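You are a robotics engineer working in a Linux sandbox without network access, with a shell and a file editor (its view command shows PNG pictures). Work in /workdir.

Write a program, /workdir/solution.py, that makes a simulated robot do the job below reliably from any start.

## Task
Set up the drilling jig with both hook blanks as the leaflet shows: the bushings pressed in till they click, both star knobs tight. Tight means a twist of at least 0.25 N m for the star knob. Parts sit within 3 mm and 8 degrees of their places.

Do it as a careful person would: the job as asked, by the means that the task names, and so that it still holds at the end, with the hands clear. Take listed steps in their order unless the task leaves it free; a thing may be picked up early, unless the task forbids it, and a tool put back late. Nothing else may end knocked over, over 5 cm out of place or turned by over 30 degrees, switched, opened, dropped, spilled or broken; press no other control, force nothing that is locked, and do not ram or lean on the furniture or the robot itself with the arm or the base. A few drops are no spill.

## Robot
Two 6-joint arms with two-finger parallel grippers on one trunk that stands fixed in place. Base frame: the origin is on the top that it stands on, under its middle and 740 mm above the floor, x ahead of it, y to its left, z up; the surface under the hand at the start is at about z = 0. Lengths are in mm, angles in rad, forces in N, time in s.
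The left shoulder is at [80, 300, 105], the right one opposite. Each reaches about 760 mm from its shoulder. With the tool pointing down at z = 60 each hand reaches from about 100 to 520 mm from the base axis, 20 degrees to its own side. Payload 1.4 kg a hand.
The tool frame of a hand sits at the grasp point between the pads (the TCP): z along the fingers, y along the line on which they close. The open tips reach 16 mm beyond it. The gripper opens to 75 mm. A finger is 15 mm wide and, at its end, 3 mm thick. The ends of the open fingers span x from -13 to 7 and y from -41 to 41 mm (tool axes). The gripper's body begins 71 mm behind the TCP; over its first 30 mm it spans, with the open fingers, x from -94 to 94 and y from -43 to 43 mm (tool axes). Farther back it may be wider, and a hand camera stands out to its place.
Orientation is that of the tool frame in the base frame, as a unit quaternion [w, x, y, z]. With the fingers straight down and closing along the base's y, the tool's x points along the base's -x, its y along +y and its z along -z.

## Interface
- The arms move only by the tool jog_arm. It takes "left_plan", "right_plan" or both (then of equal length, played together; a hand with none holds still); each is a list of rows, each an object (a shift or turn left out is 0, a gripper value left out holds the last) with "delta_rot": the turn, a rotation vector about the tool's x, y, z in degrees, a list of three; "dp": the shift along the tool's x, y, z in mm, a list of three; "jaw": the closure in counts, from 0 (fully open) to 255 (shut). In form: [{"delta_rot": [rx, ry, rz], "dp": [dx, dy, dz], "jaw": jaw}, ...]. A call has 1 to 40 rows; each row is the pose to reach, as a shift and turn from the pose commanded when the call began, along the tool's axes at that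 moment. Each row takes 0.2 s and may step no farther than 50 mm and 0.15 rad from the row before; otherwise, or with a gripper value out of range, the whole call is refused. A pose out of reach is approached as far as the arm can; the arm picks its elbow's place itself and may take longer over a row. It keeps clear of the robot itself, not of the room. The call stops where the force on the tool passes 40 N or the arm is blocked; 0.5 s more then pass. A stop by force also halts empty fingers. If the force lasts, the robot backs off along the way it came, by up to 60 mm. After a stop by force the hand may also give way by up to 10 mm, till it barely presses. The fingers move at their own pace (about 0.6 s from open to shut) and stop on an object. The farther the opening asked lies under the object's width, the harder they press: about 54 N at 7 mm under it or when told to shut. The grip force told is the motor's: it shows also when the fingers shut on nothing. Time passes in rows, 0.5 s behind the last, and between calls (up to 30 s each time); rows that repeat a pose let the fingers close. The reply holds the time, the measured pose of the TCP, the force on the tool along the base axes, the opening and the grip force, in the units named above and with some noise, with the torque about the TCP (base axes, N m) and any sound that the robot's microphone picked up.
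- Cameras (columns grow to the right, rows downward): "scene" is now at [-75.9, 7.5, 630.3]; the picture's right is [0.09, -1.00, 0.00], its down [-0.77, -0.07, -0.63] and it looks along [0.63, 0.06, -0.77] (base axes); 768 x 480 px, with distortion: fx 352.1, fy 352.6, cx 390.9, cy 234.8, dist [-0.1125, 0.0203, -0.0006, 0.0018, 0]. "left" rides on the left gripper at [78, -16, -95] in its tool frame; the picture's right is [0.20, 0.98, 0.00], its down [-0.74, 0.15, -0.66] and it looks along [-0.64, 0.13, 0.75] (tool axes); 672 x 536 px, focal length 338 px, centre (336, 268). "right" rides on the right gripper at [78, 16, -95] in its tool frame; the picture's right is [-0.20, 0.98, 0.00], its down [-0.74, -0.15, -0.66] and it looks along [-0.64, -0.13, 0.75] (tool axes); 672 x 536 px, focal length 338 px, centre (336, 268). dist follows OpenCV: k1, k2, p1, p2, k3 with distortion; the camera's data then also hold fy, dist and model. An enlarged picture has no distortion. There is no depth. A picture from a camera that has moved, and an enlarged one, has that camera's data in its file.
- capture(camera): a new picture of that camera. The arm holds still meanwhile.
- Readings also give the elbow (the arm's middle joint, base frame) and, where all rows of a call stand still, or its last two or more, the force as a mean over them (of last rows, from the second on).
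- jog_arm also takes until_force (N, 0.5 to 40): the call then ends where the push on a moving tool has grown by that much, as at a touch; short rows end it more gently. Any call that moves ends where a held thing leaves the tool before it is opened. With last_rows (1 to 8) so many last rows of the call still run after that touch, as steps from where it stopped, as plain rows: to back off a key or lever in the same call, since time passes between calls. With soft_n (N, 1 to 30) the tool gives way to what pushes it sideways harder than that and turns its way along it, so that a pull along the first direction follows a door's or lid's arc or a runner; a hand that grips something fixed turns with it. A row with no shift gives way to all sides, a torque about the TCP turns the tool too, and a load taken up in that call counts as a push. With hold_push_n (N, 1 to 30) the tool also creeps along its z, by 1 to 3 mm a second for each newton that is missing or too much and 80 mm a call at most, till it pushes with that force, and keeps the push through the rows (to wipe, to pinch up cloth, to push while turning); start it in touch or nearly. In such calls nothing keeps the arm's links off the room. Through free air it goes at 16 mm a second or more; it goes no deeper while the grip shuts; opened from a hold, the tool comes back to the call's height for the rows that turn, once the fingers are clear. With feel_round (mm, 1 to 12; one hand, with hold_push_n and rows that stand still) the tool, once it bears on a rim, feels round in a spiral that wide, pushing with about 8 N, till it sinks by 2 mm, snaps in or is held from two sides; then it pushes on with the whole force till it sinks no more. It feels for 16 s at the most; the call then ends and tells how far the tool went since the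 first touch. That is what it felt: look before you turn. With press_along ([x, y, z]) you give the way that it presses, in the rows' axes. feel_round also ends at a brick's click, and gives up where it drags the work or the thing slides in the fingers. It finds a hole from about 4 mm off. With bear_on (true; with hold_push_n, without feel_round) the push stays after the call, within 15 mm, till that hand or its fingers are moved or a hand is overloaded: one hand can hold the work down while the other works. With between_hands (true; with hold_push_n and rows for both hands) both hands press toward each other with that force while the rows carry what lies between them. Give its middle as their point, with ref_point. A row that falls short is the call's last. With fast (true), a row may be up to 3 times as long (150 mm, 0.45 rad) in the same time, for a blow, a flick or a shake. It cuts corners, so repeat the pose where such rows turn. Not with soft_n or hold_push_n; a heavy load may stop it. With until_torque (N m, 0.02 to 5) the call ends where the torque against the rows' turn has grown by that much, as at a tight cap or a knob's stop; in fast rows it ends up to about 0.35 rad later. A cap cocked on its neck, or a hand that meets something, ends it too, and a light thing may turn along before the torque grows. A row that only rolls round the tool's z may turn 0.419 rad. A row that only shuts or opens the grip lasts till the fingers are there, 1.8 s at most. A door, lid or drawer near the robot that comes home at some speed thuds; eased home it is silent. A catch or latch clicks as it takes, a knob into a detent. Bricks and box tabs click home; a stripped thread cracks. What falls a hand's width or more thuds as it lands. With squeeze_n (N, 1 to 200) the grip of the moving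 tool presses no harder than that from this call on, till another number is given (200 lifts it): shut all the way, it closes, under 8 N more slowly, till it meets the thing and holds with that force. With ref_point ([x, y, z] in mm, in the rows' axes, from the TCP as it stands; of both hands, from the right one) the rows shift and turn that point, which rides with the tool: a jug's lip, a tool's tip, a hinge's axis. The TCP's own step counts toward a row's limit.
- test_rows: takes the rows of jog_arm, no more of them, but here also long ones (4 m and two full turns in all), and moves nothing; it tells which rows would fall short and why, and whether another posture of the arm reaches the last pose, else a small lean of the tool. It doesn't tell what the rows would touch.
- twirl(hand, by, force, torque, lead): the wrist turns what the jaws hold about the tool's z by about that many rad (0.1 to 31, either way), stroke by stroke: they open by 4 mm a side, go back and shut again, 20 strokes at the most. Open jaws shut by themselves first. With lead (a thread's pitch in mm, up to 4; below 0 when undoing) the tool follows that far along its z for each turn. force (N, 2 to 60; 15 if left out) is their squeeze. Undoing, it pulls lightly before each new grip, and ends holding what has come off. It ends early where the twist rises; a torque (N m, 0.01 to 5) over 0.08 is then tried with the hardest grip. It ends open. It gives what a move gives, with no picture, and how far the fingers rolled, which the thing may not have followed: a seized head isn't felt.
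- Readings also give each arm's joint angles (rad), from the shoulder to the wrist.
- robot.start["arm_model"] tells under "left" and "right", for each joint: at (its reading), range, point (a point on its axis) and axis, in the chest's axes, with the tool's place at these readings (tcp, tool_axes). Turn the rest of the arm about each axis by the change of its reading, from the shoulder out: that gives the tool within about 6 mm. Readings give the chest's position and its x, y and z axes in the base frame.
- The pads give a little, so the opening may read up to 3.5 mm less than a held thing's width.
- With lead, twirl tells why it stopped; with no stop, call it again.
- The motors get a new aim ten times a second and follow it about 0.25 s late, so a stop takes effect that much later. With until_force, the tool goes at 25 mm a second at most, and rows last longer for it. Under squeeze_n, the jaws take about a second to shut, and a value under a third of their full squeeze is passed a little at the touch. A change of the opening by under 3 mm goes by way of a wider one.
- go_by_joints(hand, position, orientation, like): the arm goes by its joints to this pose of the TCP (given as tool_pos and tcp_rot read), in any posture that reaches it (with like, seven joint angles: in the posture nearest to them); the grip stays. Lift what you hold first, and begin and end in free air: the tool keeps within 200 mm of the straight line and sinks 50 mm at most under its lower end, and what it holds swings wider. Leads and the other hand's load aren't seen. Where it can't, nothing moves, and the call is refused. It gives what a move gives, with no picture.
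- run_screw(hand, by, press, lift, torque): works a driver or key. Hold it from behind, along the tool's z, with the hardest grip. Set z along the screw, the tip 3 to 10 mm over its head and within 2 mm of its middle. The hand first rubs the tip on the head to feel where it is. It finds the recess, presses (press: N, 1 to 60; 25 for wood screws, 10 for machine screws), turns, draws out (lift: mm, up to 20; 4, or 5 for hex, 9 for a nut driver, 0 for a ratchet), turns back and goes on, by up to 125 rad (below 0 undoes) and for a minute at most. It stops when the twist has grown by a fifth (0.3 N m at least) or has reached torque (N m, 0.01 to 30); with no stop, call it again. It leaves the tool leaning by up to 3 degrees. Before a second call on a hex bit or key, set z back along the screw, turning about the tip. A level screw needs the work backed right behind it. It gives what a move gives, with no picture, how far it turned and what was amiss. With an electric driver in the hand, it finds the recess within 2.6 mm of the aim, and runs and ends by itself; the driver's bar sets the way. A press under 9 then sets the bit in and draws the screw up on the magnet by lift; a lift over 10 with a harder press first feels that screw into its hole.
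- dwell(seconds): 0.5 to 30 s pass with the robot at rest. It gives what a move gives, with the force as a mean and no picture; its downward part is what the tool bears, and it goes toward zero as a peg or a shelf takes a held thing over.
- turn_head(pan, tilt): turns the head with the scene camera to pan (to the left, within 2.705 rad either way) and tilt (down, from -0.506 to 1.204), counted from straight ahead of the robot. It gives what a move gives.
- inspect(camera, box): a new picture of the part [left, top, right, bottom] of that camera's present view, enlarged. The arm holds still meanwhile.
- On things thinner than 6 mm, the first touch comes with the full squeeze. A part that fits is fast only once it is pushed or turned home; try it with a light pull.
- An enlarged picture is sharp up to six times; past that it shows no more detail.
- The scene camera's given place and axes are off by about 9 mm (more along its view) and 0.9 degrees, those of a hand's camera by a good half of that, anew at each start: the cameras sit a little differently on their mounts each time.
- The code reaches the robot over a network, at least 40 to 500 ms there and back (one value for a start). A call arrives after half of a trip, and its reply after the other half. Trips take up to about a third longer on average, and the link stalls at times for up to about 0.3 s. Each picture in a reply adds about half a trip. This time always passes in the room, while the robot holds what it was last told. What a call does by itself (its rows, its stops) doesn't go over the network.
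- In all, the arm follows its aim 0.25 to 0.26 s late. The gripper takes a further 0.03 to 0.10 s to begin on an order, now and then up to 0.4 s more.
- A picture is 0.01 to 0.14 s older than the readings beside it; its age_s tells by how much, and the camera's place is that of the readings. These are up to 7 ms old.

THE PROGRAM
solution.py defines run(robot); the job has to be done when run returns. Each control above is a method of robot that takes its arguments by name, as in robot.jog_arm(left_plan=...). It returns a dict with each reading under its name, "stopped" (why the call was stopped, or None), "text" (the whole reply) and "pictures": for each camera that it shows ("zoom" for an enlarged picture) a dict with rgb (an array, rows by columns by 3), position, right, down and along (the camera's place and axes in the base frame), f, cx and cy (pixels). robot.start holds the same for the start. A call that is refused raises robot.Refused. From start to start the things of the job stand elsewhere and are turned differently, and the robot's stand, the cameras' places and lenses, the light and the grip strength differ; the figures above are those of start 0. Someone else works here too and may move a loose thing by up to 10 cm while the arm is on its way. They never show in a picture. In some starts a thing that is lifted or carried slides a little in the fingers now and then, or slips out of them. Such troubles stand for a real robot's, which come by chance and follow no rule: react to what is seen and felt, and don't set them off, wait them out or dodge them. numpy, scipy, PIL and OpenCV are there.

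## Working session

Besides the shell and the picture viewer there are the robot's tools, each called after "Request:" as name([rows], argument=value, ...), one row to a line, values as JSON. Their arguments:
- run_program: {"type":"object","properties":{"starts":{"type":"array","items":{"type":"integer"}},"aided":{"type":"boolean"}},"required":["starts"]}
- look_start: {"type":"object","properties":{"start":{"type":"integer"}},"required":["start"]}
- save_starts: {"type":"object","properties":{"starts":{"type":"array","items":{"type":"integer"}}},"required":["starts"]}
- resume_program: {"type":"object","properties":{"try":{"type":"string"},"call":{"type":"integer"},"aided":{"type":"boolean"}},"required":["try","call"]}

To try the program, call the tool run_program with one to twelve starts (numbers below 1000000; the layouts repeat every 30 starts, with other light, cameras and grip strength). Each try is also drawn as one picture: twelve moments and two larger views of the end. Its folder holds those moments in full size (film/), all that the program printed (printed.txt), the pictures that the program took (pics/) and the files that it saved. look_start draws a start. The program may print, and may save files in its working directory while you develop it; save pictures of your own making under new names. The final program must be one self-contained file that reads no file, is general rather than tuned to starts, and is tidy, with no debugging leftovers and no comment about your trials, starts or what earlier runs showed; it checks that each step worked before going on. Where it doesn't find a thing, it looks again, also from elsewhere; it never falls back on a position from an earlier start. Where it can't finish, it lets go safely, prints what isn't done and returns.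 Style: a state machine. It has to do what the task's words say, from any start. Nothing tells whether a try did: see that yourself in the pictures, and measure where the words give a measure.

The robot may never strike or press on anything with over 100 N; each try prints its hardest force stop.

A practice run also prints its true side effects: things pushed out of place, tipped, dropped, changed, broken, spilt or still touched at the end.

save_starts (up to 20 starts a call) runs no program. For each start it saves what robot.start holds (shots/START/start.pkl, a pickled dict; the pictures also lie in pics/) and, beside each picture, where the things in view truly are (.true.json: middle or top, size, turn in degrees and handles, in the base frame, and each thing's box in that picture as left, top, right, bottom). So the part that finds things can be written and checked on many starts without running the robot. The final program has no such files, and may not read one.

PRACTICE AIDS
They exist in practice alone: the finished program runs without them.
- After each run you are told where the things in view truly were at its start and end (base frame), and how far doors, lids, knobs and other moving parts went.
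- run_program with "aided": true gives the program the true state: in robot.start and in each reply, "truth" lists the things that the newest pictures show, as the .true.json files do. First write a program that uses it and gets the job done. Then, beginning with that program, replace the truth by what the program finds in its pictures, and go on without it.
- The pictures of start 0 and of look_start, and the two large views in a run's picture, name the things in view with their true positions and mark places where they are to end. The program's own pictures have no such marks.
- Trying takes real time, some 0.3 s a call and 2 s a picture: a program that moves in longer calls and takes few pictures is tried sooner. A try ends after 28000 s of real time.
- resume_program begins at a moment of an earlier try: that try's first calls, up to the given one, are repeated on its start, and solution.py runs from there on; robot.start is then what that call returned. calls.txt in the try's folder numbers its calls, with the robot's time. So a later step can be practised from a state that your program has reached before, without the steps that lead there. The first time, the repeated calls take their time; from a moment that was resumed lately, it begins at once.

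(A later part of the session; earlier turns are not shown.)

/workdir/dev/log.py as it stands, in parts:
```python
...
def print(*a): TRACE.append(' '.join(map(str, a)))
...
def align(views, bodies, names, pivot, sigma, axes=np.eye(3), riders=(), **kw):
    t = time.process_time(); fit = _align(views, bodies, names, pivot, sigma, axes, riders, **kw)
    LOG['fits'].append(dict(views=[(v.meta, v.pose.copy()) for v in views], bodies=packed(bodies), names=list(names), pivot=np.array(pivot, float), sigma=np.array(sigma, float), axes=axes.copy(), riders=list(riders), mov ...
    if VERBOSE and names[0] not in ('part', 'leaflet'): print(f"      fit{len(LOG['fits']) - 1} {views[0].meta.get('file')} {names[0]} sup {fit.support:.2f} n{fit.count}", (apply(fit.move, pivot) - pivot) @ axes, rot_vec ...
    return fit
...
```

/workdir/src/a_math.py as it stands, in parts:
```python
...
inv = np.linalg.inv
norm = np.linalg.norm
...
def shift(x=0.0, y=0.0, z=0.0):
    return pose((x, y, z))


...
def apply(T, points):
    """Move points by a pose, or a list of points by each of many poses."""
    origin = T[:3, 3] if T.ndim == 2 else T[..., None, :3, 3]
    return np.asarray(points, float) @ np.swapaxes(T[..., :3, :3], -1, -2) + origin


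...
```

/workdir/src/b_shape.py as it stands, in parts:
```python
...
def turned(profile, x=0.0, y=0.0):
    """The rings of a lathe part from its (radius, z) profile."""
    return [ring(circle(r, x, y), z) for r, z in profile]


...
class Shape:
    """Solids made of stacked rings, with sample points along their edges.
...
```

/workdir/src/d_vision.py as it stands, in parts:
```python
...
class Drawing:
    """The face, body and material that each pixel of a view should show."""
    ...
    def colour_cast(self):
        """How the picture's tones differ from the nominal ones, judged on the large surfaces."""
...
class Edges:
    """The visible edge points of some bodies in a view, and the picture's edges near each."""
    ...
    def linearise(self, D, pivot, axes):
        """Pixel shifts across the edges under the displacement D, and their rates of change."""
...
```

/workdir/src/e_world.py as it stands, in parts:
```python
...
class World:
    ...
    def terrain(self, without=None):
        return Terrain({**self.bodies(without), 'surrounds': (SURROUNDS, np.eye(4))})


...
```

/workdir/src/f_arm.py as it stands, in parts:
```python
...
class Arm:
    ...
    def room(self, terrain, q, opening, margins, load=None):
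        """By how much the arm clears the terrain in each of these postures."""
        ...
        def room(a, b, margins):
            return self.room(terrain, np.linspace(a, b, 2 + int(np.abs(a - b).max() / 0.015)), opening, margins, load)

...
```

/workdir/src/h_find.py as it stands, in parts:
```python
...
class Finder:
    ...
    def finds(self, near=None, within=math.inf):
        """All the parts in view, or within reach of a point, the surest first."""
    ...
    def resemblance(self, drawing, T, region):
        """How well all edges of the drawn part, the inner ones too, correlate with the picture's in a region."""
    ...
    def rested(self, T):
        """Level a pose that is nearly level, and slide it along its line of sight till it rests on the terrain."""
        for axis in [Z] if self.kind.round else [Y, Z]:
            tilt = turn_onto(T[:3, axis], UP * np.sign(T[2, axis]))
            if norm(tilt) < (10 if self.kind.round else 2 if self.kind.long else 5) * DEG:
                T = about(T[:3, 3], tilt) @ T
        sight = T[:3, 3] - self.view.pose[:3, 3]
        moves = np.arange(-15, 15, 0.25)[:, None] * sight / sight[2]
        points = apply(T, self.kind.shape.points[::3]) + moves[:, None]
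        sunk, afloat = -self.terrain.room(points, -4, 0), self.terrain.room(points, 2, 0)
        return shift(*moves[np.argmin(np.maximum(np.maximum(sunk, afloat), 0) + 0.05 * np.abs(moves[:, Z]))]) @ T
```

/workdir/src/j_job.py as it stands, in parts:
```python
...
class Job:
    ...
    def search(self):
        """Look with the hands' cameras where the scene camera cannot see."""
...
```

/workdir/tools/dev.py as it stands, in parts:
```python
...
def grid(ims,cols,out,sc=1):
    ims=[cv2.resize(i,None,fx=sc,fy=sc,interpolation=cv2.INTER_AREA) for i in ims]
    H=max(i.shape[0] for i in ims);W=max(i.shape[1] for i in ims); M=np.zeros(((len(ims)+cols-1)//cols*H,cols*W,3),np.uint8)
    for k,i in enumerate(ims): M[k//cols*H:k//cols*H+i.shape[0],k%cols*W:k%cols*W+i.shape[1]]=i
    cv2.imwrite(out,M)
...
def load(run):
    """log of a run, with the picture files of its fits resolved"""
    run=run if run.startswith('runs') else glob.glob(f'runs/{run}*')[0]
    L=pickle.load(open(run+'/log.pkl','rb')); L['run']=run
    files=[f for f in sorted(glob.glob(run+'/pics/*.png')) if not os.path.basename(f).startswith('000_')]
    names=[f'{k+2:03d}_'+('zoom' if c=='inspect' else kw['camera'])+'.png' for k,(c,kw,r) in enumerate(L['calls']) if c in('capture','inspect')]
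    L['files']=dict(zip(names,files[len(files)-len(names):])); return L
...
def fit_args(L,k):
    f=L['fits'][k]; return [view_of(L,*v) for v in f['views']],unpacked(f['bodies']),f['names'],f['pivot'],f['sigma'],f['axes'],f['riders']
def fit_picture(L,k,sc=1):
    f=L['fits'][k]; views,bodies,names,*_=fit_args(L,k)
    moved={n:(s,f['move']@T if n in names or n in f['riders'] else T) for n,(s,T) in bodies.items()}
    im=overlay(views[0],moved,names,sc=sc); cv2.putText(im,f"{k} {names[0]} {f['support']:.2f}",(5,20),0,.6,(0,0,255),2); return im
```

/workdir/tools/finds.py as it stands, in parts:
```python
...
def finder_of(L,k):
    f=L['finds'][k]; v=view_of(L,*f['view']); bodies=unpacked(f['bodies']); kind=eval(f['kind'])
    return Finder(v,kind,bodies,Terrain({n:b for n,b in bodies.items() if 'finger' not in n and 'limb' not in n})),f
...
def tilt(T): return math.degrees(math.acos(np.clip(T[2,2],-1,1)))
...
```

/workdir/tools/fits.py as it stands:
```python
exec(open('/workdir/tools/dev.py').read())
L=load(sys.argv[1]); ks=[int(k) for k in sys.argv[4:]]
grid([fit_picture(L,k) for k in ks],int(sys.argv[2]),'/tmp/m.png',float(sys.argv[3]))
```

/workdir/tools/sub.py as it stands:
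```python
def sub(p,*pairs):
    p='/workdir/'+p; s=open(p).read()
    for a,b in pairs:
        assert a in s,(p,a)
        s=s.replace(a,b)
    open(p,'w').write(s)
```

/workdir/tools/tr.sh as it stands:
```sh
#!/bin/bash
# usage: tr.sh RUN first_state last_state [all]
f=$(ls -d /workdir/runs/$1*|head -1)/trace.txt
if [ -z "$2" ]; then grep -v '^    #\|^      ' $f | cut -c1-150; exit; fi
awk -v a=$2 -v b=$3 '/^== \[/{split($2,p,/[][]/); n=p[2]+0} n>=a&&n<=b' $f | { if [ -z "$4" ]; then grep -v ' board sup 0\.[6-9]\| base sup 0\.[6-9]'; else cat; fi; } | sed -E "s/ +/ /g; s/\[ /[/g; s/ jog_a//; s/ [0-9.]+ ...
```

```bash
cd /workdir; export OMP_NUM_THREADS=1; python - <<'E'
exec(open('tools/sub.py').read())
sub('src/h_find.py',('''        points = apply(T, self.kind.shape.points[::3]) + moves[:, None]
        sunk, afloat = -self.terrain.room(points, -4, 0), self.terrain.room(points, 2, 0)
        return shift(*moves[np.argmin(np.maximum(np.maximum(sunk, afloat), 0) + 0.05 * np.abs(moves[:, Z]))]) @ T
''','''        room = self.terrain.room(apply(T, self.kind.shape.points[::3]) + moves[:, None], -2, 0)
        return shift(*moves[np.argmin(np.abs(room))]) @ T
'''))
E
for s in 0 4 8 16 9 13; do echo "--- $s"; tools/tr.sh 016_start$s | awk '/^==/{printf "\n%s %s %s %s", $2,$6,$7,$8; next} {printf " %s", $0}' | sed 's/ \+/ /g' | grep -v 'CHOOSE\|CARRY [a-z]* [a-z]*$\|GRASP [a-z]* [a-z]*$' | head -42 | tr '\n' ';' | cut -c1-2300; echo; done
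```

```text
--- 0
;[0] ORIENT ;[1] SURVEY ;[3] APPROACH nest plate;[6] INSERT nest plate misfit [ 0.5 32.5] misfit [ 0.4 12.3] misfit [0.8 5.9] misfit [0.8 6.7];[7] CHECK nest plate misfit [0.4 0.5];[9] APPROACH left blank;[12] INSERT left blank misfit [1.5 5.4] misfit [0.8 0.9] misfit [1.1 0.9];[13] CHECK left blank misfit [1.7 2.7];[15] APPROACH right blank;[18] INSERT right blank misfit [2.2 7.4] misfit [1.3 7.6] misfit [0.6 8. ] misfit [1.2 2.5] misfit [2.5 1.4] misfit [1.4 2.7];[19] CHECK right blank misfit [2.9 5.1] The right blank is not in its place yet. check: the hook blank is not where it was seen;[20] RECOVER right blank;[21] SURVEY right blank;[23] SEARCH right blank;[25] EXAMINE right blank examine: the hook blank is not where it was seen;[26] RECOVER right blank;[27] SURVEY right blank;[29] SEARCH right blank;[31] APPROACH right blank approach: the hook blank is not where it was seen;[32] RECOVER right blank;[33] SURVEY right blank survey: the right arm finds no clear way;[34] RECOVER right blank;[35] SURVEY right blank survey: the right arm finds no clear way;[36] RECOVER right blank;[37] SURVEY right blank survey: the right arm finds no clear way;[38] RECOVER right blank;[39] SURVEY right blank survey: the right arm finds no clear way;[40] RECOVER right blank;[41] SURVEY right blank survey: the right arm finds no clear way;[42] RECOVER right blank;[43] SURVEY right blank survey: the right arm finds no clear way;[44] RECOVER right blank;[45] SURVEY right blank survey: the right arm finds no clear way;[46] RECOVER right blank;[47] SURVEY right blank survey: the right arm finds no clear way;[48] RECOVER right blank;[49] SURVEY right blank survey: the right arm finds no clear way;[50] RECOVER right blank;[51] SURVEY right blank survey: the right arm finds no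 clear way;[52] RECOVER right blank;[53] SURVEY right blank survey: the right arm finds no clear way;

--- 4
;[0] ORIENT ;[1] SURVEY ;[3] APPROACH nest plate;[6] INSERT nest plate misfit [ 0.3 32.8] misfit [ 1.9 11.4] misfit [ 2. 10.1] misfit [1.7 9.9] misfit [ 1.6 10.3] misfit [ 1.4 11.1];[7] CHECK nest plate misfit [1.3 0.7];[9] APPROACH left blank;[12] INSERT left blank misfit [2.2 2.6] misfit [2.5 0.8] misfit [2.3 1.9];[13] CHECK left blank misfit [1.5 1.4];[15] APPROACH right blank;[18] INSERT right blank misfit [1.9 7.2] misfit [0.4 7.4] misfit [1.1 1.1] misfit [ 2. -0.2] misfit [1.5 1.1];[19] CHECK right blank misfit [3. 3.6] The right blank is not in its place yet.;[21] APPROACH right blank approach: the hook blank is not where it was seen;[22] RECOVER right blank;[23] SURVEY right blank;[25] APPROACH right blank approach: the hook blank is not where it was seen;[26] RECOVER right blank;[27] SURVEY right blank;[29] APPROACH right blank approach: the hook blank is not where it was seen;[30] RECOVER right blank;[31] SURVEY right blank;[33] APPROACH right blank approach: the hook blank is not where it was seen;[34] RECOVER right blank;[35] SURVEY right blank;[37] APPROACH right blank approach: the hook blank is not where it was seen;[38] RECOVER right blank;[39] SURVEY right blank;[41] APPROACH right blank approach: the hook blank is not where it was seen;[42] RECOVER right blank;[43] SURVEY right blank;[45] APPROACH right blank approach: the hook blank is not where it was seen;[46] RECOVER right blank;[47] SURVEY right blank;[49] APPROACH right blank approach: the hook blank is not where it was seen;[50] RECOVER right blank;[51] SURVEY right blank;[53] APPROACH right blank approach: the hook blank is not where it was seen;[54] RECOVER right blank;[55] SURVEY right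 blank;[57] APPROACH right blank approach: the hook blank is not where it was seen;[58] RECOVER right blank;[59] SURVEY right blank;

--- 8
;[0] ORIENT ;[1] SURVEY ;[3] APPROACH nest plate;[6] INSERT nest plate misfit [ 1.2 30.8] misfit [ 1. 13.1] misfit [1.2 4.6] misfit [1.4 7. ];[7] CHECK nest plate misfit [1.2 0.3];[9] APPROACH left blank;[12] INSERT left blank misfit [ 0.8 -0.1] misfit [ 1.9 -0.9] misfit [0.8 0.1];[13] CHECK left blank misfit [ 0.3 -0.3];[15] APPROACH right blank;[18] INSERT right blank misfit [1.3 6.4] misfit [0.3 1.3] misfit [1.3 0.4] misfit [0.5 1.5];[19] CHECK right blank misfit [1.5 1.7];[21] APPROACH guide bar;[24] INSERT guide bar misfit [ 1.4 12.8] misfit [1.4 0.7] misfit [1. 1.2];[25] CHECK guide bar misfit [1.8 1.5];[27] APPROACH left bushing;[30] INSERT left bushing misfit [ 2.6 11.4] misfit [1.6 3. ] misfit [2.3 1.8] misfit [2.2 3.8];[31] CHECK left bushing misfit [2.1 2.6];[33] PRESS left bushing press: jog_arm was refused: 31.0 is not a number from 1 to 30;[34] RECOVER left bushing;[35] SURVEY left bushing;[37] PRESS left bushing press: jog_arm was refused: 31.0 is not a number from 1 to 30;[38] RECOVER left bushing;[39] SURVEY left bushing;[41] PRESS left bushing press: jog_arm was refused: 31.0 is not a number from 1 to 30;[42] RECOVER left bushing;[43] SURVEY left bushing;[45] PRESS left bushing press: jog_arm was refused: 31.0 is not a number from 1 to 30;[46] RECOVER left bushing;[47] SURVEY left bushing;[49] PRESS left bushing press: jog_arm was refused: 31.0 is not a number from 1 to 30;[50] RECOVER left bushing;[51] SURVEY left bushing;[53] PRESS left bushing press: jog_arm was refused: 31.0 is not a number from 1 to 30;[54] RECOVER left bushing;[55] SURVEY left bushing;[57] PRESS left bushing press: jog_arm was refused: 31.0 is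 not a number from 1 to 30;[58] RECOVER left bushing;[59] SURVEY left bushing;[61] PRESS left bushing press: jog_arm was refused: 31.0 is not a number from 1 to 30;[62] RECOVER left bushing;[63] SURVEY left bushing;

--- 16
;[0] ORIENT ;[1] SURVEY ;[3] APPROACH nest plate;[5] APPROACH nest plate;[8] INSERT nest plate misfit [ 1.1 31. ] misfit [ 2.6 10.8] misfit [2.3 9.8] misfit [2.5 9.5] misfit [ 0.7 10.7];[9] CHECK nest plate misfit [2.2 0.7];[11] APPROACH left blank;[14] INSERT left blank misfit [0.8 8.1] misfit [2.8 7.6] misfit [2. 7.6] misfit [1.3 0.3] misfit [ 1.8 -0.6] misfit [1.2 0.2];[15] CHECK left blank misfit [1. 0.1];[17] APPROACH right blank;[20] SET_DOWN right blank;[22] APPROACH right blank;[25] SET_DOWN right blank;[27] APPROACH right blank;[30] INSERT right blank misfit [2.3 1.7] misfit [1.6 0.6] misfit [2.1 1.5];[31] CHECK right blank misfit [0.6 0.7];[33] APPROACH guide bar;[36] INSERT guide bar misfit [ 0.5 14.5] misfit [2.3 7.4] misfit [0.6 1.6] misfit [0.7 2.3];[37] CHECK guide bar misfit [1.7 1.9];[39] APPROACH left bushing;[42] SET_DOWN left bushing;[44] APPROACH left bushing;[45] APPROACH left bushing;[46] APPROACH left bushing;[47] APPROACH left bushing;[48] APPROACH left bushing;[49] APPROACH left bushing;[52] INSERT left bushing misfit [0.6 3.5] misfit [2.3 1.4] misfit [0.7 3.6];[53] CHECK left bushing misfit [1.4 2.3];[55] PRESS left bushing press: jog_arm was refused: 31.0 is not a number from 1 to 30;[56] RECOVER left bushing;[57] SURVEY left bushing;[59] PRESS left bushing press: jog_arm was refused: 31.0 is not a number from 1 to 30;[60] RECOVER left bushing;[61] SURVEY left bushing;[63] PRESS left bushing press: jog_arm was refused: 31.0 is not a number from 1 to 30;[64] RECOVER left bushing;[65] SURVEY left bushing;[67] PRESS left bushing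 press: jog_arm was refused: 31.0 is not a number from 1 to 30;[68] RECOVER left bushing;[69] SURVEY left bushing;

--- 9
;[0] ORIENT ;[1] SURVEY ;[3] APPROACH nest plate approach: the nest plate is not where it was seen;[4] RECOVER nest plate;[5] SURVEY nest plate;[7] APPROACH nest plate approach: the nest plate is not where it was seen;[8] RECOVER nest plate;[9] SURVEY nest plate;[11] APPROACH nest plate approach: the nest plate is not where it was seen;[12] RECOVER nest plate;[13] SURVEY nest plate;[15] APPROACH nest plate;[17] APPROACH nest plate;[20] INSERT nest plate misfit [ 1.2 32.7] misfit [2.5 9.8] misfit [2.5 6.3] misfit [2.6 7.2];[21] CHECK nest plate misfit [1.3 0.7];[23] APPROACH left blank;[26] INSERT left blank misfit [2.4 8.1] misfit [0.6 0.2] misfit [ 1.1 -0.8] misfit [0.5 0.4];[27] CHECK left blank misfit [ 1.1 -0. ];[29] APPROACH right blank;[31] APPROACH right blank;[32] APPROACH right blank;[35] INSERT right blank misfit [1.5 9.1] misfit [1.7 9.3] misfit [0.8 9.4] misfit [0.7 2.4] misfit [1.1 2. ] misfit [0.7 2.4];[36] CHECK right blank misfit [0.8 1.7];[38] APPROACH guide bar;[41] INSERT guide bar misfit [ 1.3 13.1] misfit [ 1.3 11. ] misfit [ 1.1 10.5] misfit [ 1.3 10.8] misfit [ 1.4 11. ] misfit [ 1.4 11.6] misfit [ 1.5 10.2];[42] INSERT guide bar misfit [ 1.6 11.7] misfit [1. 0.8] misfit [1.5 1.6];[43] CHECK guide bar misfit [1.6 1.8];[45] APPROACH left bushing;[46] APPROACH left bushing;[47] APPROACH left bushing;[48] APPROACH left bushing;[49] APPROACH left bushing;[50] APPROACH left bushing;[51] APPROACH left bushing;[53] APPROACH left bushing;[54] APPROACH left bushing approach: the drill bushing is not where it was seen;[55] RECOVER left bushing;[56] SURVEY left bushing;[58] APPROACH left bushing;[59] APPROACH left bushing approach: the drill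 bushing is not where it was seen;[60] RECOVER left bushing;

--- 13
;[0] ORIENT ;[1] SURVEY ;[3] APPROACH nest plate;[6] INSERT nest plate misfit [ 0.4 32.8] misfit [ 1. 11.2] misfit [1. 5.3] misfit [0.9 6.7];[7] CHECK nest plate misfit [1.1 0.7];[9] APPROACH left blank;[12] INSERT left blank misfit [2.2 7.3] misfit [2.4 0.4] misfit [ 2. -0.8] misfit [2.4 0.6];[13] CHECK left blank misfit [0.7 0.7];[15] APPROACH right blank;[16] GRASP right blank grasp: the left arm fell short;[17] RECOVER right blank;[18] SURVEY right blank;[20] APPROACH right blank approach: the left arm fell short;[21] RECOVER right blank;[22] SURVEY right blank;[24] APPROACH right blank approach: the left arm fell short;[25] RECOVER right blank;[26] SURVEY right blank;[28] APPROACH right blank approach: the left arm fell short;[29] RECOVER right blank;[30] SURVEY right blank;[32] APPROACH right blank approach: the left arm fell short;[33] RECOVER right blank;[34] SURVEY right blank;[36] APPROACH right blank approach: the left arm fell short;[37] RECOVER right blank;[38] SURVEY right blank;[40] APPROACH right blank approach: the left arm fell short;[41] RECOVER right blank;[42] SURVEY right blank;[44] APPROACH right blank approach: the left arm fell short;[45] RECOVER right blank;[46] SURVEY right blank;[48] APPROACH right blank approach: the left arm fell short;[49] RECOVER right blank;[50] SURVEY right blank;[52] APPROACH right blank approach: the left arm fell short;[53] RECOVER right blank;[54] SURVEY right blank;[56] APPROACH right blank approach: the left arm fell short;[57] RECOVER right blank;
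```

```bash
cd /workdir; export OMP_NUM_THREADS=1; tools/tr.sh 016_start0 19 19 all; tools/tr.sh 016_start4 19 19 all;  tools/tr.sh 016_start13 15 16; tools/tr.sh 016_start13 20 20; tools/tr.sh 016_start8 30 33; tools/tr.sh 016_start16 52 53
```

```text
== [19] call 96 t185 CHECK right blank 
 fit236 098 board sup 0.75 n718 [0.47 -1.68 -0.09] [0.07 0.13 -0.09]
 fit237 098 base sup 0.90 n250 [-0.22 1.24 0. ] [-0. 0. 0.03]
 fit238 098 nest plate 0 sup 0.75 n244 [0.33 -1.35 0. ] [0. -0. 0.45]
 fit239 099 hook blank 0 sup 0.76 n161 [-0.03 -2.61 3.47] [-2.16 -1. 0.32]
 misfit [2.9 5.1]
The right blank is not in its place yet.
 fit240 100 board sup 0.87 n731 [0.01 -0. -0. ] [-0.03 0.03 -0.05]
 find19 100 hook blank
check: the hook blank is not where it was seen
== [19] call 92 t186 CHECK right blank 
 fit221 094 board sup 0.87 n767 [-1. 0.06 -0.45] [0.15 0.06 -0.16]
 fit222 094 base sup 0.93 n190 [-0.06 0.37 -0. ] [0. -0. 0.06]
 fit223 094 nest plate 0 sup 0.85 n212 [0.01 -0.32 -0. ] [0. 0. 0.02]
 fit224 095 hook blank 1 sup 0.76 n180 [-0.68 2.53 2.6 ] [1.36 -0.38 0.55]
 misfit [3. 3.6]
The right blank is not in its place yet.
 fit225 096 board sup 0.88 n727 [-0.01 -0.23 -0.02] [0.04 0.01 -0.04]
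 find19 096 hook blank 0.8s | 0.53 [17.6 -40.8 39.2] t0 y-89
 find20 097 hook blank 0.8s | 0.44 [17.7 -40.8 38.8] t0 y-89
== [15] call 67 t117 APPROACH right blank left lean -7 cost 14.3 final False
 #68 t120.9 l n8 tool [-157.67 251.28 85.19] F [0.9, 0.0, 0.8] Tz -0.04 w 36.9 0.1 
 find17 070 hook blank 0.7s | 0.79 [-153.7 241.9 9.4] t0 y-104
 find18 071 hook blank 0.7s | 0.81 [-153.6 241.8 9.3] t0 y-104
== [16] call 70 t121 GRASP right blank left lean -8 cost 14.3 final False
 #71 t123.9 l n2 tool [-158.52 249.97 69.76] F [0.6, -0.1, 1.3] Tz -0.01 w 36.9 0.1 left hand out of reach, approached as far as the arm can: row 1 (row 1: the arm would meet the robots body; short by 4.0 mm and 0.0 rad)
grasp: the left arm fell short
== [20] call 77 t131 APPROACH right blank left lean -7 cost 14.3 final False
 #78 t151.5 l n22 tool [-149.39 241.61 92.86] F [-0.9, -0.1, 1.7] Tz -0.03 w 36.9 0.0 left hand out of reach, approached as far as the arm can: row 22 (row 22: the arm would meet the robots body; short by 15.0 mm and 0.07 rad)
approach: the left arm fell short
== [30] call 127 t208 INSERT left bushing 
 #128 t212.5 r n19 tool [10.12 -45.24 88.9 ] F [-0.5, -0.4, -0.7] Tz 0.0 w 16.5 58.8 
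 fit291 130 guide bar 0 sup 0.65 n223 [-0.15 1. 0.01] [0. 0. -0.07]
 fit292 131 drill bushing 1 sup 0.58 n59 [0.09 -0. -0.13] [0.21 0.07 0.03]
 #131 t217.8 r n19 {hp1.5} tool [9.71 -41.72 85.35] F [-1.8, -3.3, -1.0] Tz 0.02 w 16.5 58.7 
 fit294 133 drill bushing 1 sup 0.65 n51 [0.1 0.01 0.43] [-0.12 1.35 0. ]
 misfit [2.6 11.4]
 #133 t223.9 r n25 {hp1.5} tool [8.17 -43.5 76.26] F [-0.4, -0.3, 2.7] Tz 0.01 w 16.5 58.7 heard: snap
 fit296 135 drill bushing 1 sup 0.81 n42 [0.32 0.06 -0.21] [-0.02 0.92 -0.01]
 misfit [1.6 3. ]
 #135 t227.6 r n13 {hp4} tool [8.87 -43.82 75.96] F [-2.1, -1.2, 2.1] Tz 0.01 w 16.5 59.1 
 misfit [2.3 1.8]
 fit298 137 drill bushing 1 sup 0.88 n41 [0.25 0.04 -0.23] [0.02 0.47 -0. ]
 misfit [2.2 3.8]
 #137 t230.6 r n10 {hp26.0} tool [8.36 -45.52 70.31] F [-5.9, 2.9, 25.4] Tz 0.01 w 16.5 59.5 
 #138 t231.7 r n1 tool [11.45 -40.82 69.98] F [-5.6, 2.9, 23.2] Tz -0.12 w 31.1 0.2 
 #139 t232.9 r n3 tool [8.47 -44.32 75.66] F [-2.9, -3.9, -0.8] Tz 0.02 w 31.4 0.0 
 #140 t233.7 r n1 tool [8.39 -45.19 95.34] F [-1.8, -4.0, -1.1] Tz 0.01 w 31.4 0.0 
== [31] call 140 t234 CHECK left bushing 
 fit301 142 guide bar 0 sup 0.45 n213 [0.19 -0.07 0. ] [0. 0. -0.6]
 fit302 143 drill bushing 1 sup 0.66 n100 [1.96 -0.46 2.48] [0.08 0.53 -0.24]
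 misfit [2.1 2.6]
== [32] call 142 t234 CHOOSE left bushing 
== [33] call 142 t234 PRESS left bushing 
 #143 t235.8 r n2 tool [8.96 -42.51 108.31] F [-0.4, -1.4, 0.6] Tz 0.03 w 0.0 40.6 
 #145 t237.7 r n3 tool [6.79 -42.06 86.53] F [0.7, 1.3, 2.2] Tz 0.0 w 0.0 41.4 
 #146 t238.5 r n1 tool [9.33 -42.6 86.77] F [-2.0, -3.3, -1.1] Tz 0.01 w 0.0 40.4 
 #147 t239.9 r n4 {hp4} tool [9.45 -43.14 84.03] F [0.6, 2.3, 8.3] Tz -0.03 w 0.0 40.4 
press:rm was refused: 31.0 is not a number from 1 to 30
== [52] call 212 t401 INSERT left bushing 
 #213 t405.3 l n19 tool [3.69 -47.43 88.37] F [-0.8, 1.6, -1.1] Tz -0.02 w 16.3 55.9 
 fit418 215 base sup 1.00 n256 [0.07 0.71 -0.01] [0. 0. -0.02]
 fit419 215 guide bar 0 sup 0.98 n310 [-0.01 1.3 0.01] [-0. -0. 0.14]
 fit420 216 drill bushing 1 sup 0.74 n74 [-0.25 0.02 0.33] [-0.04 -0.15 0.62]
 #216 t411.0 l n19 {hp1.5} tool [4.84 -45.47 75.95] F [-1.5, -2.3, 3.9] Tz 0.01 w 16.3 56.0 heard: snap
 fit422 218 drill bushing 1 sup 0.62 n78 [0.19 -0.13 -0.25] [-0.22 -0.5 -0.04]
 misfit [0.6 3.5]
 #218 t414.9 l n13 {hp4} tool [4.66 -45.5 74.97] F [-1.2, -0.8, 6.7] Tz -0.02 w 16.3 56.0 
 misfit [2.3 1.4]
 fit424 220 drill bushing 1 sup 0.61 n77 [0.13 -0.08 -0.24] [-0.14 -0.61 -0.02]
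 misfit [0.7 3.6]
 #220 t418.2 l n10 {hp26.0} tool [5.61 -44.65 69.05] F [-15.4, -0.5, 24.4] Tz 0.1 w 16.3 56.3 
 #221 t419.4 l n1 tool [10.43 -48.43 69.77] F [-11.4, -1.5, 21.3] Tz 0.21 w 31.4 0.1 
 #222 t420.7 l n3 tool [12.71 -48.69 73.57] F [-3.0, 2.8, 6.3] Tz 0.07 w 31.4 0.0 
 #223 t421.6 l n1 tool [10. -46.67 82.26] F [-1.7, 4.7, -1.0] Tz 0.01 w 31.4 0.0 
== [53] call 223 t422 CHECK left bushing 
 fit426 225 base sup 1.00 n276 [-0.12 0.18 0. ] [0. -0. 0.16]
 fit427 225 guide bar 0 sup 0.96 n281 [0.85 0.63 0.01] [-0. 0. -0.17]
 fit428 226 drill bushing 1 sup 0.76 n127 [0.34 0.19 1.4 ] [-3.63 2.25 -0.21]
 misfit [1.4 2.3]
```

```bash
cd /workdir; export OMP_NUM_THREADS=1; ls runs/010_start0 runs/016_start16; grep -n -i 'snap' runs/0{10,11,13,14}*/{printed.txt,trace.txt} 2>/dev/null | cut -c1-250 | head; python - <<'E'
import pickle,glob
for r in sorted(glob.glob('runs/01[0134]*/log.pkl')):
    L=pickle.load(open(r,'rb')); print(r,L.keys())
    for k,(c,kw,rep) in enumerate(L['calls']):
        if rep.get('heard'): 
            h='left' if 'left_plan' in kw else 'right'
            for j in range(k-3,k+2):
                c,kw,rep=L['calls'][j]
                if c=='jog_arm': print('  ',j,{a:b for a,b in kw.items() if 'plan' not in a and a!='press_along'},rep[h+'_tool_pos'],rep[h+'_wrist_force'],rep.get('heard'))
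E
python tools/fits.py 016_start16 2 1 424 428 427 420
```

```text
runs/010_start0:
calls.txt
film
film.png
log.pkl
pics
printed.txt
solution.py

runs/016_start16:
calls.txt
film
film.png
log.pkl
pics
printed.txt
solution.py
trace.txt
runs/010_start0/printed.txt:286:    #182 t294.2 jog_a r n2 {'hold_push_n': 25, 'feel_round': 3, 'press_along': [-0.12800176502566948, 0.0019906604039973807, 0.9917719422435117]} tool [  9.37 -45.35  76.77] F [-0.5, 2.9, 7.4] Tz -0.02 w 16.6 54.2 stop
runs/010_start0/printed.txt:319:    #204 t322.7 jog_a r n2 {'hold_push_n': 25, 'feel_round': 3, 'press_along': [-0.1375136195070384, -0.00012393370251232688, 0.9904998682940399]} tool [10.65 39.47 76.96] F [0.0, 2.6, 6.6] Tz 0.01 w 16.9 54.3 stopped 
runs/010_start8/printed.txt:269:    #175 t245.1 jog_a r n2 {'hold_push_n': 25, 'feel_round': 3, 'press_along': [-0.38354576576388555, -0.015480202674471848, 0.9233921208726832]} tool [ 9.11 42.98 79.54] F [-3.3, -3.9, 1.7] Tz 0.03 w 16.5 58.8 stopped
runs/010_start0/log.pkl dict_keys(['calls', 'fits', 'states', 'survey', 'truth', 'world'])
   180 {} [314.3, 9.3, 90.9] [0.5, 3.7, -0.3] None
   181 {'hold_push_n': 25, 'feel_round': 3} [315.0, 9.3, 79.8] [-0.5, 2.9, 7.4] snap
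   200 {} [313.3, 97.1, 97.7] [0.4, 2.9, 1.3] None
   203 {'hold_push_n': 25, 'feel_round': 3} [314.6, 96.2, 81.8] [0.0, 2.6, 6.6] snap
runs/010_start8/log.pkl dict_keys(['calls', 'fits', 'states', 'survey', 'truth', 'world'])
   171 {} [366.7, 84.3, 95.9] [-0.9, 0.2, 1.0] None
   174 {'hold_push_n': 25, 'feel_round': 3} [367.8, 83.4, 81.3] [-3.3, -3.9, 1.7] snap
   191 {} [217.6, -30.6, 47.0] [-0.4, 0.5, -1.7] None
   194 {} [330.4, 86.2, 119.7] [-2.1, 0.5, -0.1] thudTraceback (most recent call last):
  File "<stdin>", line 8, in <module>
IndexError: list index out of range
```

View /tmp/m.png

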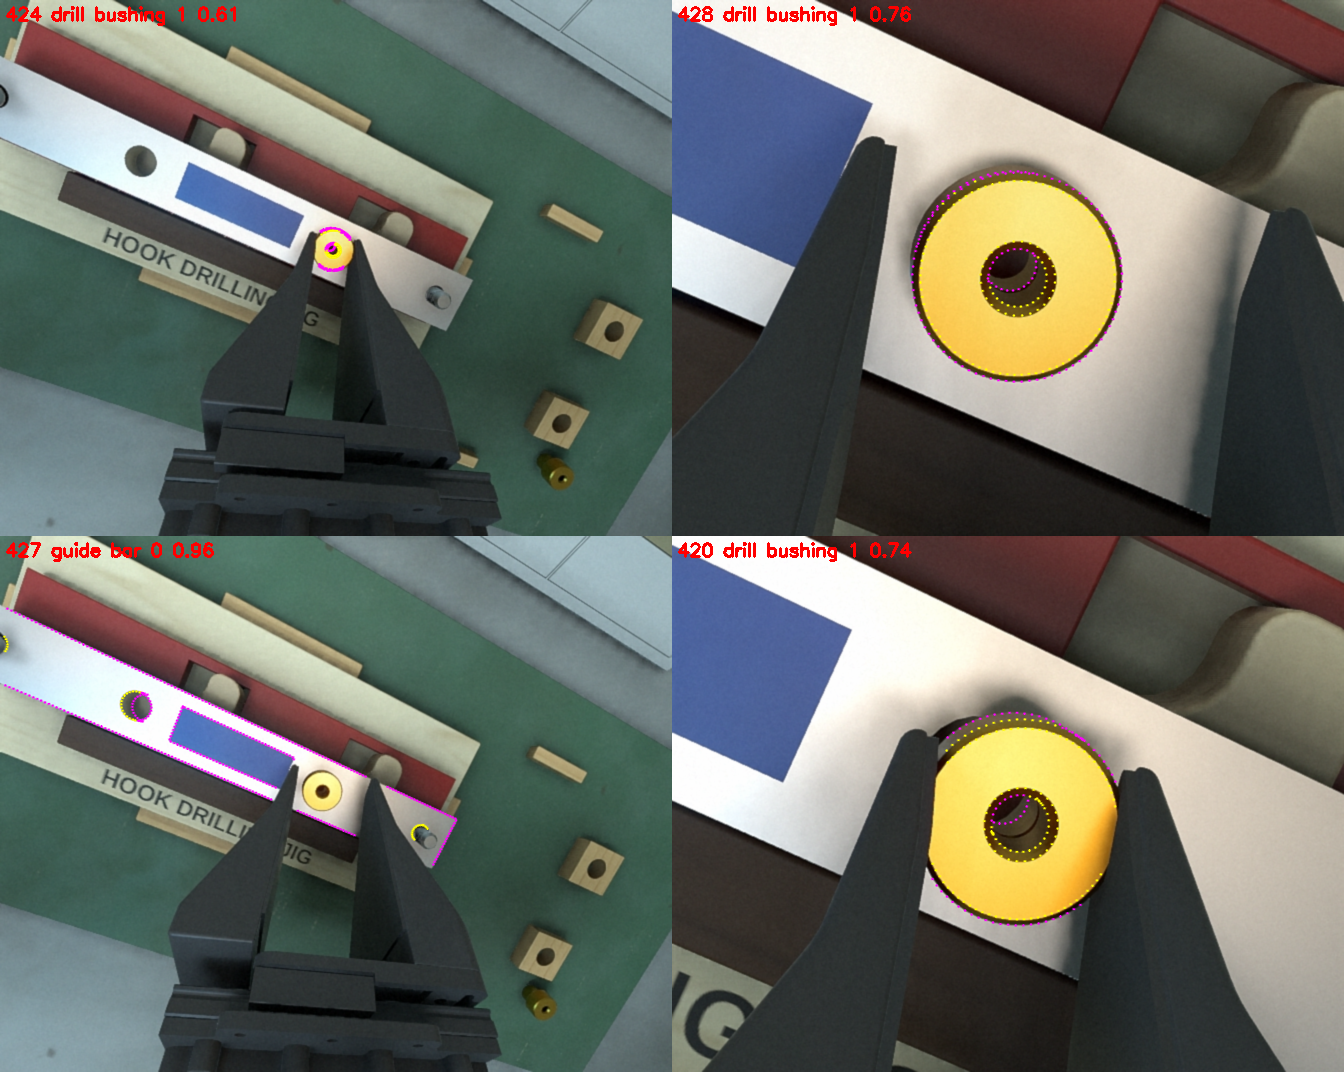

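```bash
cd /workdir; export OMP_NUM_THREADS=1; cat > /tmp/t.py <<'E'
exec(open('/workdir/tools/dev.py').read())
ims=[]
for r,ks in (('016_start0',(238,239)),('016_start4',(223,224))):
    L=load(r); ims+=[fit_picture(L,k) for k in ks]
grid(ims,2,'/tmp/m.png',1)
E
python /tmp/t.py; cat > /tmp/b.py <<'E'
exec(open('/workdir/tools/finds.py').read().split("if __name__")[0])
cases=[]
for r,ks in (('015_start16',(32,34)),):
    L=load(r)
    for k in ks: F,f=finder_of(L,k); cases.append((F,F.finds(*f['args'])[0].pose))
for r in ('016_start8','016_start9','016_start16'):
    L=load(r)
    for k,f in enumerate(L['finds']):
        if f['kind']=='BUSHING' and f['args'] and f['args'][1]<50 and f['out'] and len(cases)<9: cases.append((finder_of(L,k)[0],f['out'][0][0]))
print([round(tilt(T)) for F,T in cases])
for H in (7.5,8,8.5,9):
  for S in (8.5,9,9.5,10):
    z0=-(H+S)/2; z1=z0+S; z2=-z0
    sh=Shape([('brass',turned([(4.8,z0),(6,z0+1.2),(6,z1),(8.3,z1),(9,z1+.7),(9,z2-.7),(8.3,z2)]),[turned([(3.2,z0),(2.5,z0+.7),(2.5,z2-.7),(3.2,z2)])])],.6); BUSHING.shape=sh; out=[]
    for F,T in cases:
        F.kind=BUSHING; f=align([F.view],{**F.bodies,'p':(sh,T)},['p'],T[:3,3],(2,2,2,3,3,1),T[:3,:3]); T2=f.move@T; d=Drawing(F.view,{'part':(sh,T2)}); out.append(F.resemblance(d,T2,d.face>0))
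    print(H,S,np.array(out),f'{np.mean(out):.3f}')
E
python /tmp/b.py
```

```text
[180, 180, 0, 159, 11, 149, 24, 149, 26]
7.5 8.5 [0.7  0.6  0.87 0.85 0.52 0.83 0.69 0.84 0.67] 0.730
7.5 9 [0.71 0.63 0.87 0.84 0.52 0.83 0.71 0.84 0.67] 0.735
7.5 9.5 [0.7  0.62 0.88 0.83 0.52 0.82 0.71 0.83 0.67] 0.731
7.5 10 [0.64 0.65 0.87 0.82 0.55 0.76 0.71 0.77 0.67] 0.716
8 8.5 [0.74 0.62 0.87 0.85 0.52 0.83 0.71 0.85 0.67] 0.741
8 9 [0.73 0.64 0.87 0.85 0.52 0.83 0.71 0.85 0.67] 0.740
8 9.5 [0.71 0.66 0.87 0.84 0.55 0.82 0.71 0.83 0.67] 0.742
8 10 [0.67 0.68 0.88 0.82 0.56 0.78 0.69 0.8  0.67] 0.726
8.5 8.5 [0.77 0.69 0.87 0.85 0.52 0.83 0.71 0.85 0.67] 0.751
8.5 9 [0.76 0.68 0.87 0.85 0.55 0.84 0.71 0.84 0.67] 0.754
8.5 9.5 [0.72 0.7  0.88 0.83 0.55 0.82 0.69 0.83 0.67] 0.741
8.5 10 [0.69 0.69 0.88 0.81 0.56 0.8  0.69 0.81 0.67] 0.733
9 8.5 [0.77 0.7  0.87 0.85 0.55 0.84 0.71 0.85 0.67] 0.758
9 9 [0.78 0.73 0.87 0.85 0.56 0.84 0.69 0.85 0.67] 0.760
9 9.5 [0.75 0.72 0.87 0.84 0.56 0.83 0.69 0.84 0.67] 0.752
9 10 [0.74 0.68 0.87 0.82 0.56 0.81 0.68 0.82 0.67] 0.738
```

View /tmp/m.png

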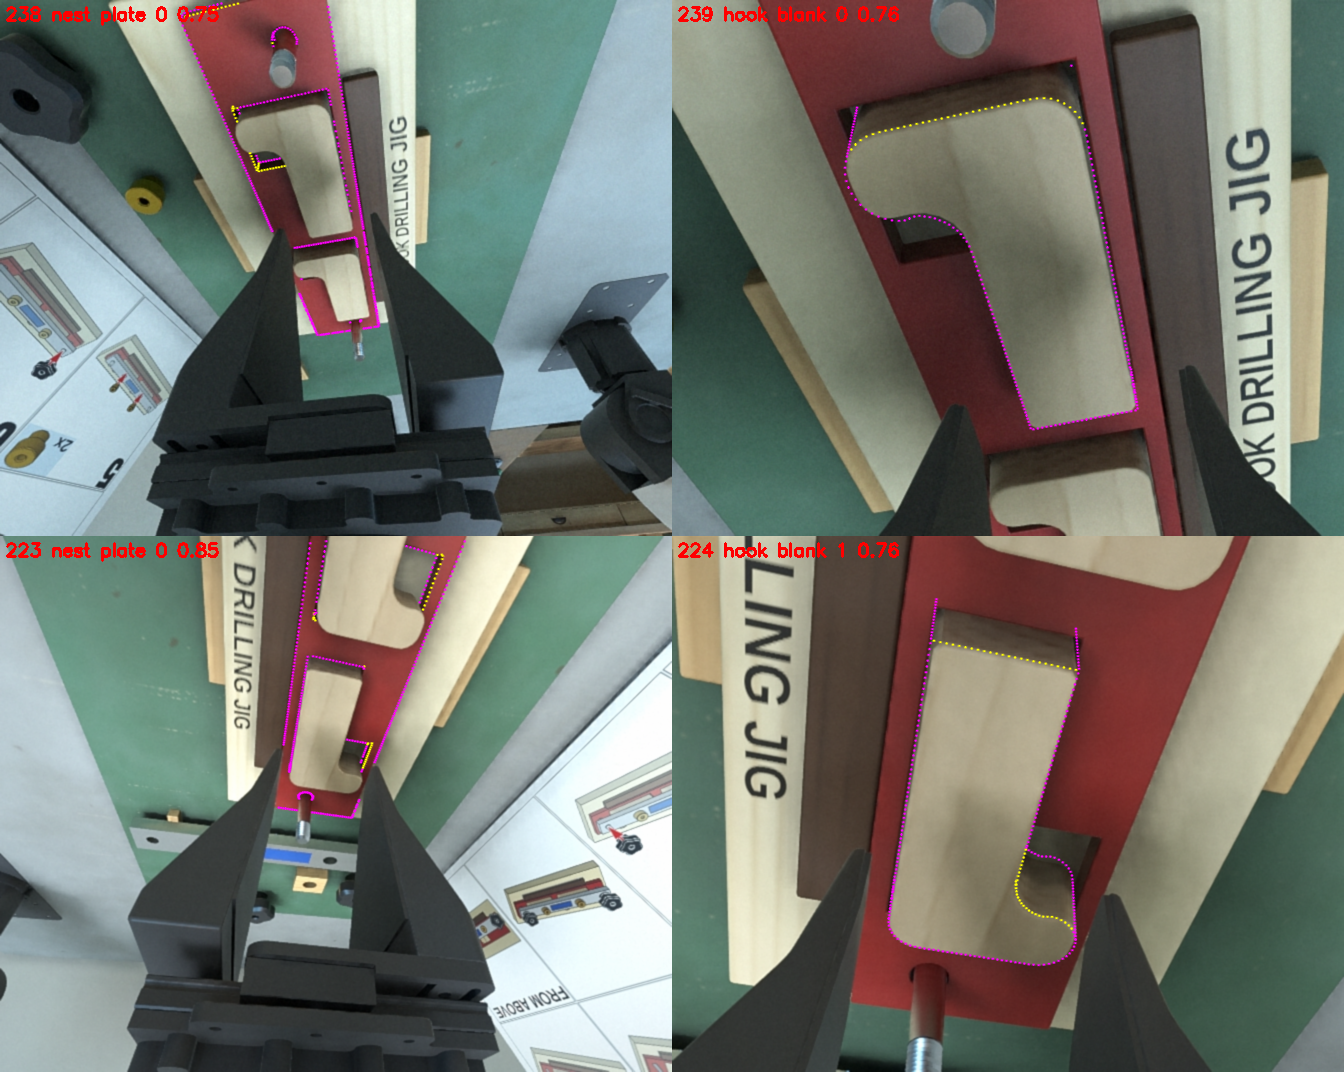

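```bash
cd /workdir; export OMP_NUM_THREADS=1; cat > /tmp/t.py <<'E'
exec(open('/workdir/tools/dev.py').read())
import copy
from scipy.optimize import minimize
def scaled(sx,sy):
    s=copy.copy(BLANK.shape); k=np.array([sx,sy,1]); s.vertices=s.vertices*k; s.points=s.points*k; s.middles=s.middles*k; return s
for r in ('016_start0','016_start4','016_start8','016_start16','016_start9','016_start13'):
    L=load(r)
    for k,f in enumerate(L['fits']):
        if 'blank' in f['names'][0] and f['sigma'][2]==2.5:
            views,bodies,names,pivot,sigma,axes,riders=fit_args(L,k); nm=names[0]; T=bodies[nm][1]; v=views[0]
            g=align(views,bodies,['base','nest plate 0'],pivot,(1,1,1,.3,.3,.3),np.eye(3),list(bodies)); 
            h=align(views,bodies,names,pivot,(1.5,1.5,.01,.01,.01,1.5)); T=h.move@T
            b={**bodies,nm:(BLANK.shape,T)}; d=Drawing(v,b); v.cast=d.colour_cast(); e=Edges(d,b,[nm],3); e.search(12)
            P=apply(inv(T),e.points); top=P[:,2]>9.3; _,rates=e.linearise(np.eye(4),T[:3,3],T[:3,:3]); best=np.argmax(e.scores*np.exp(-(e.offsets/8)**2),1); off=e.offsets[np.arange(len(best)),best]; mm=off/norm(rates[:,:2],axis=1); n2=rates[:,:2]/norm(rates[:,:2],axis=1)[:,None]
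            out=[]
            for name,sel,dirn in (('tail',P[:,0]<-34.9,(-1,0)),('head',P[:,0]>34.9,(1,0)),('back',P[:,1]<-19.9,(0,-1)),('front',(abs(P[:,1]-3.8)<.05)&(P[:,0]<8),(0,1)),('hook',P[:,1]>19,(0,1))):
                s=sel&top&(e.scores.max(1)>.03); out.append(np.median(mm[s]*np.sign(n2[s]@dirn)) if s.sum()>1 else np.nan)
            print(r,k,nm,'free',(apply(f['move'],pivot)-pivot).round(1),'jig',(apply(g.move,pivot)-pivot).round(1),f'len {70+out[0]+out[1]:.2f} wid {23.8+out[2]+out[3]:.2f} hook {40+out[2]+out[4]:.2f} sup {f["support"]:.2f} {h.support:.2f}')
E
python /tmp/t.py
```

```text
016_start0 204 hook blank 1 free [-0.5  2.7  1.7] jig [-0.  -0.4 -0.3] len 69.97 wid 24.12 hook nan sup 0.80 0.74
016_start0 239 hook blank 0 free [-0.  -2.6  3.5] jig [ 0.1 -0.  -0.2] len 69.90 wid 23.86 hook 40.18 sup 0.76 0.65
016_start4 192 hook blank 0 free [-0.8  1.3  1. ] jig [ 0.1 -0.3 -0.6] len 69.91 wid 24.03 hook 40.12 sup 0.81 0.78
016_start4 224 hook blank 1 free [-0.7  2.5  2.6] jig [-0.  -0.4 -0.5] len 70.02 wid 23.83 hook 40.04 sup 0.76 0.75
016_start8 228 hook blank 0 free [-0.2 -0.9 -0.4] jig [-0.1  0.4 -0.5] len 69.70 wid 24.20 hook 40.01 sup 0.68 0.76
016_start8 258 hook blank 1 free [-0.6  0.8  1.1] jig [ 0.  -0.3 -0.6] len 69.85 wid 24.06 hook 40.08 sup 0.78 0.83
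016_start16 232 hook blank 1 free [ 0.7 -0.3 -0.4] jig [ 0.  -0.2 -0.3] len 69.93 wid 23.83 hook nan sup 0.77 0.58
016_start16 304 hook blank 0 free [ 0.6 -1.2  0.5] jig [-0.  -1.1 -0.4] len 70.06 wid 23.87 hook 40.26 sup 0.63 0.60
016_start9 849 hook blank 1 free [ 0.5  0.2 -0.8] jig [ 0.  -0.1 -0.4] len 69.93 wid 23.83 hook nan sup 0.77 0.52
016_start9 916 hook blank 0 free [-0.3 -0.5  1.1] jig [ 0.1  0.2 -0.4] len 69.89 wid 23.93 hook 40.23 sup 0.81 0.78
016_start13 241 hook blank 1 free [-0.3  2.1  0.5] jig [ 0.  -0.4 -0.4] len 69.97 wid 23.88 hook nan sup 0.81 0.82
```

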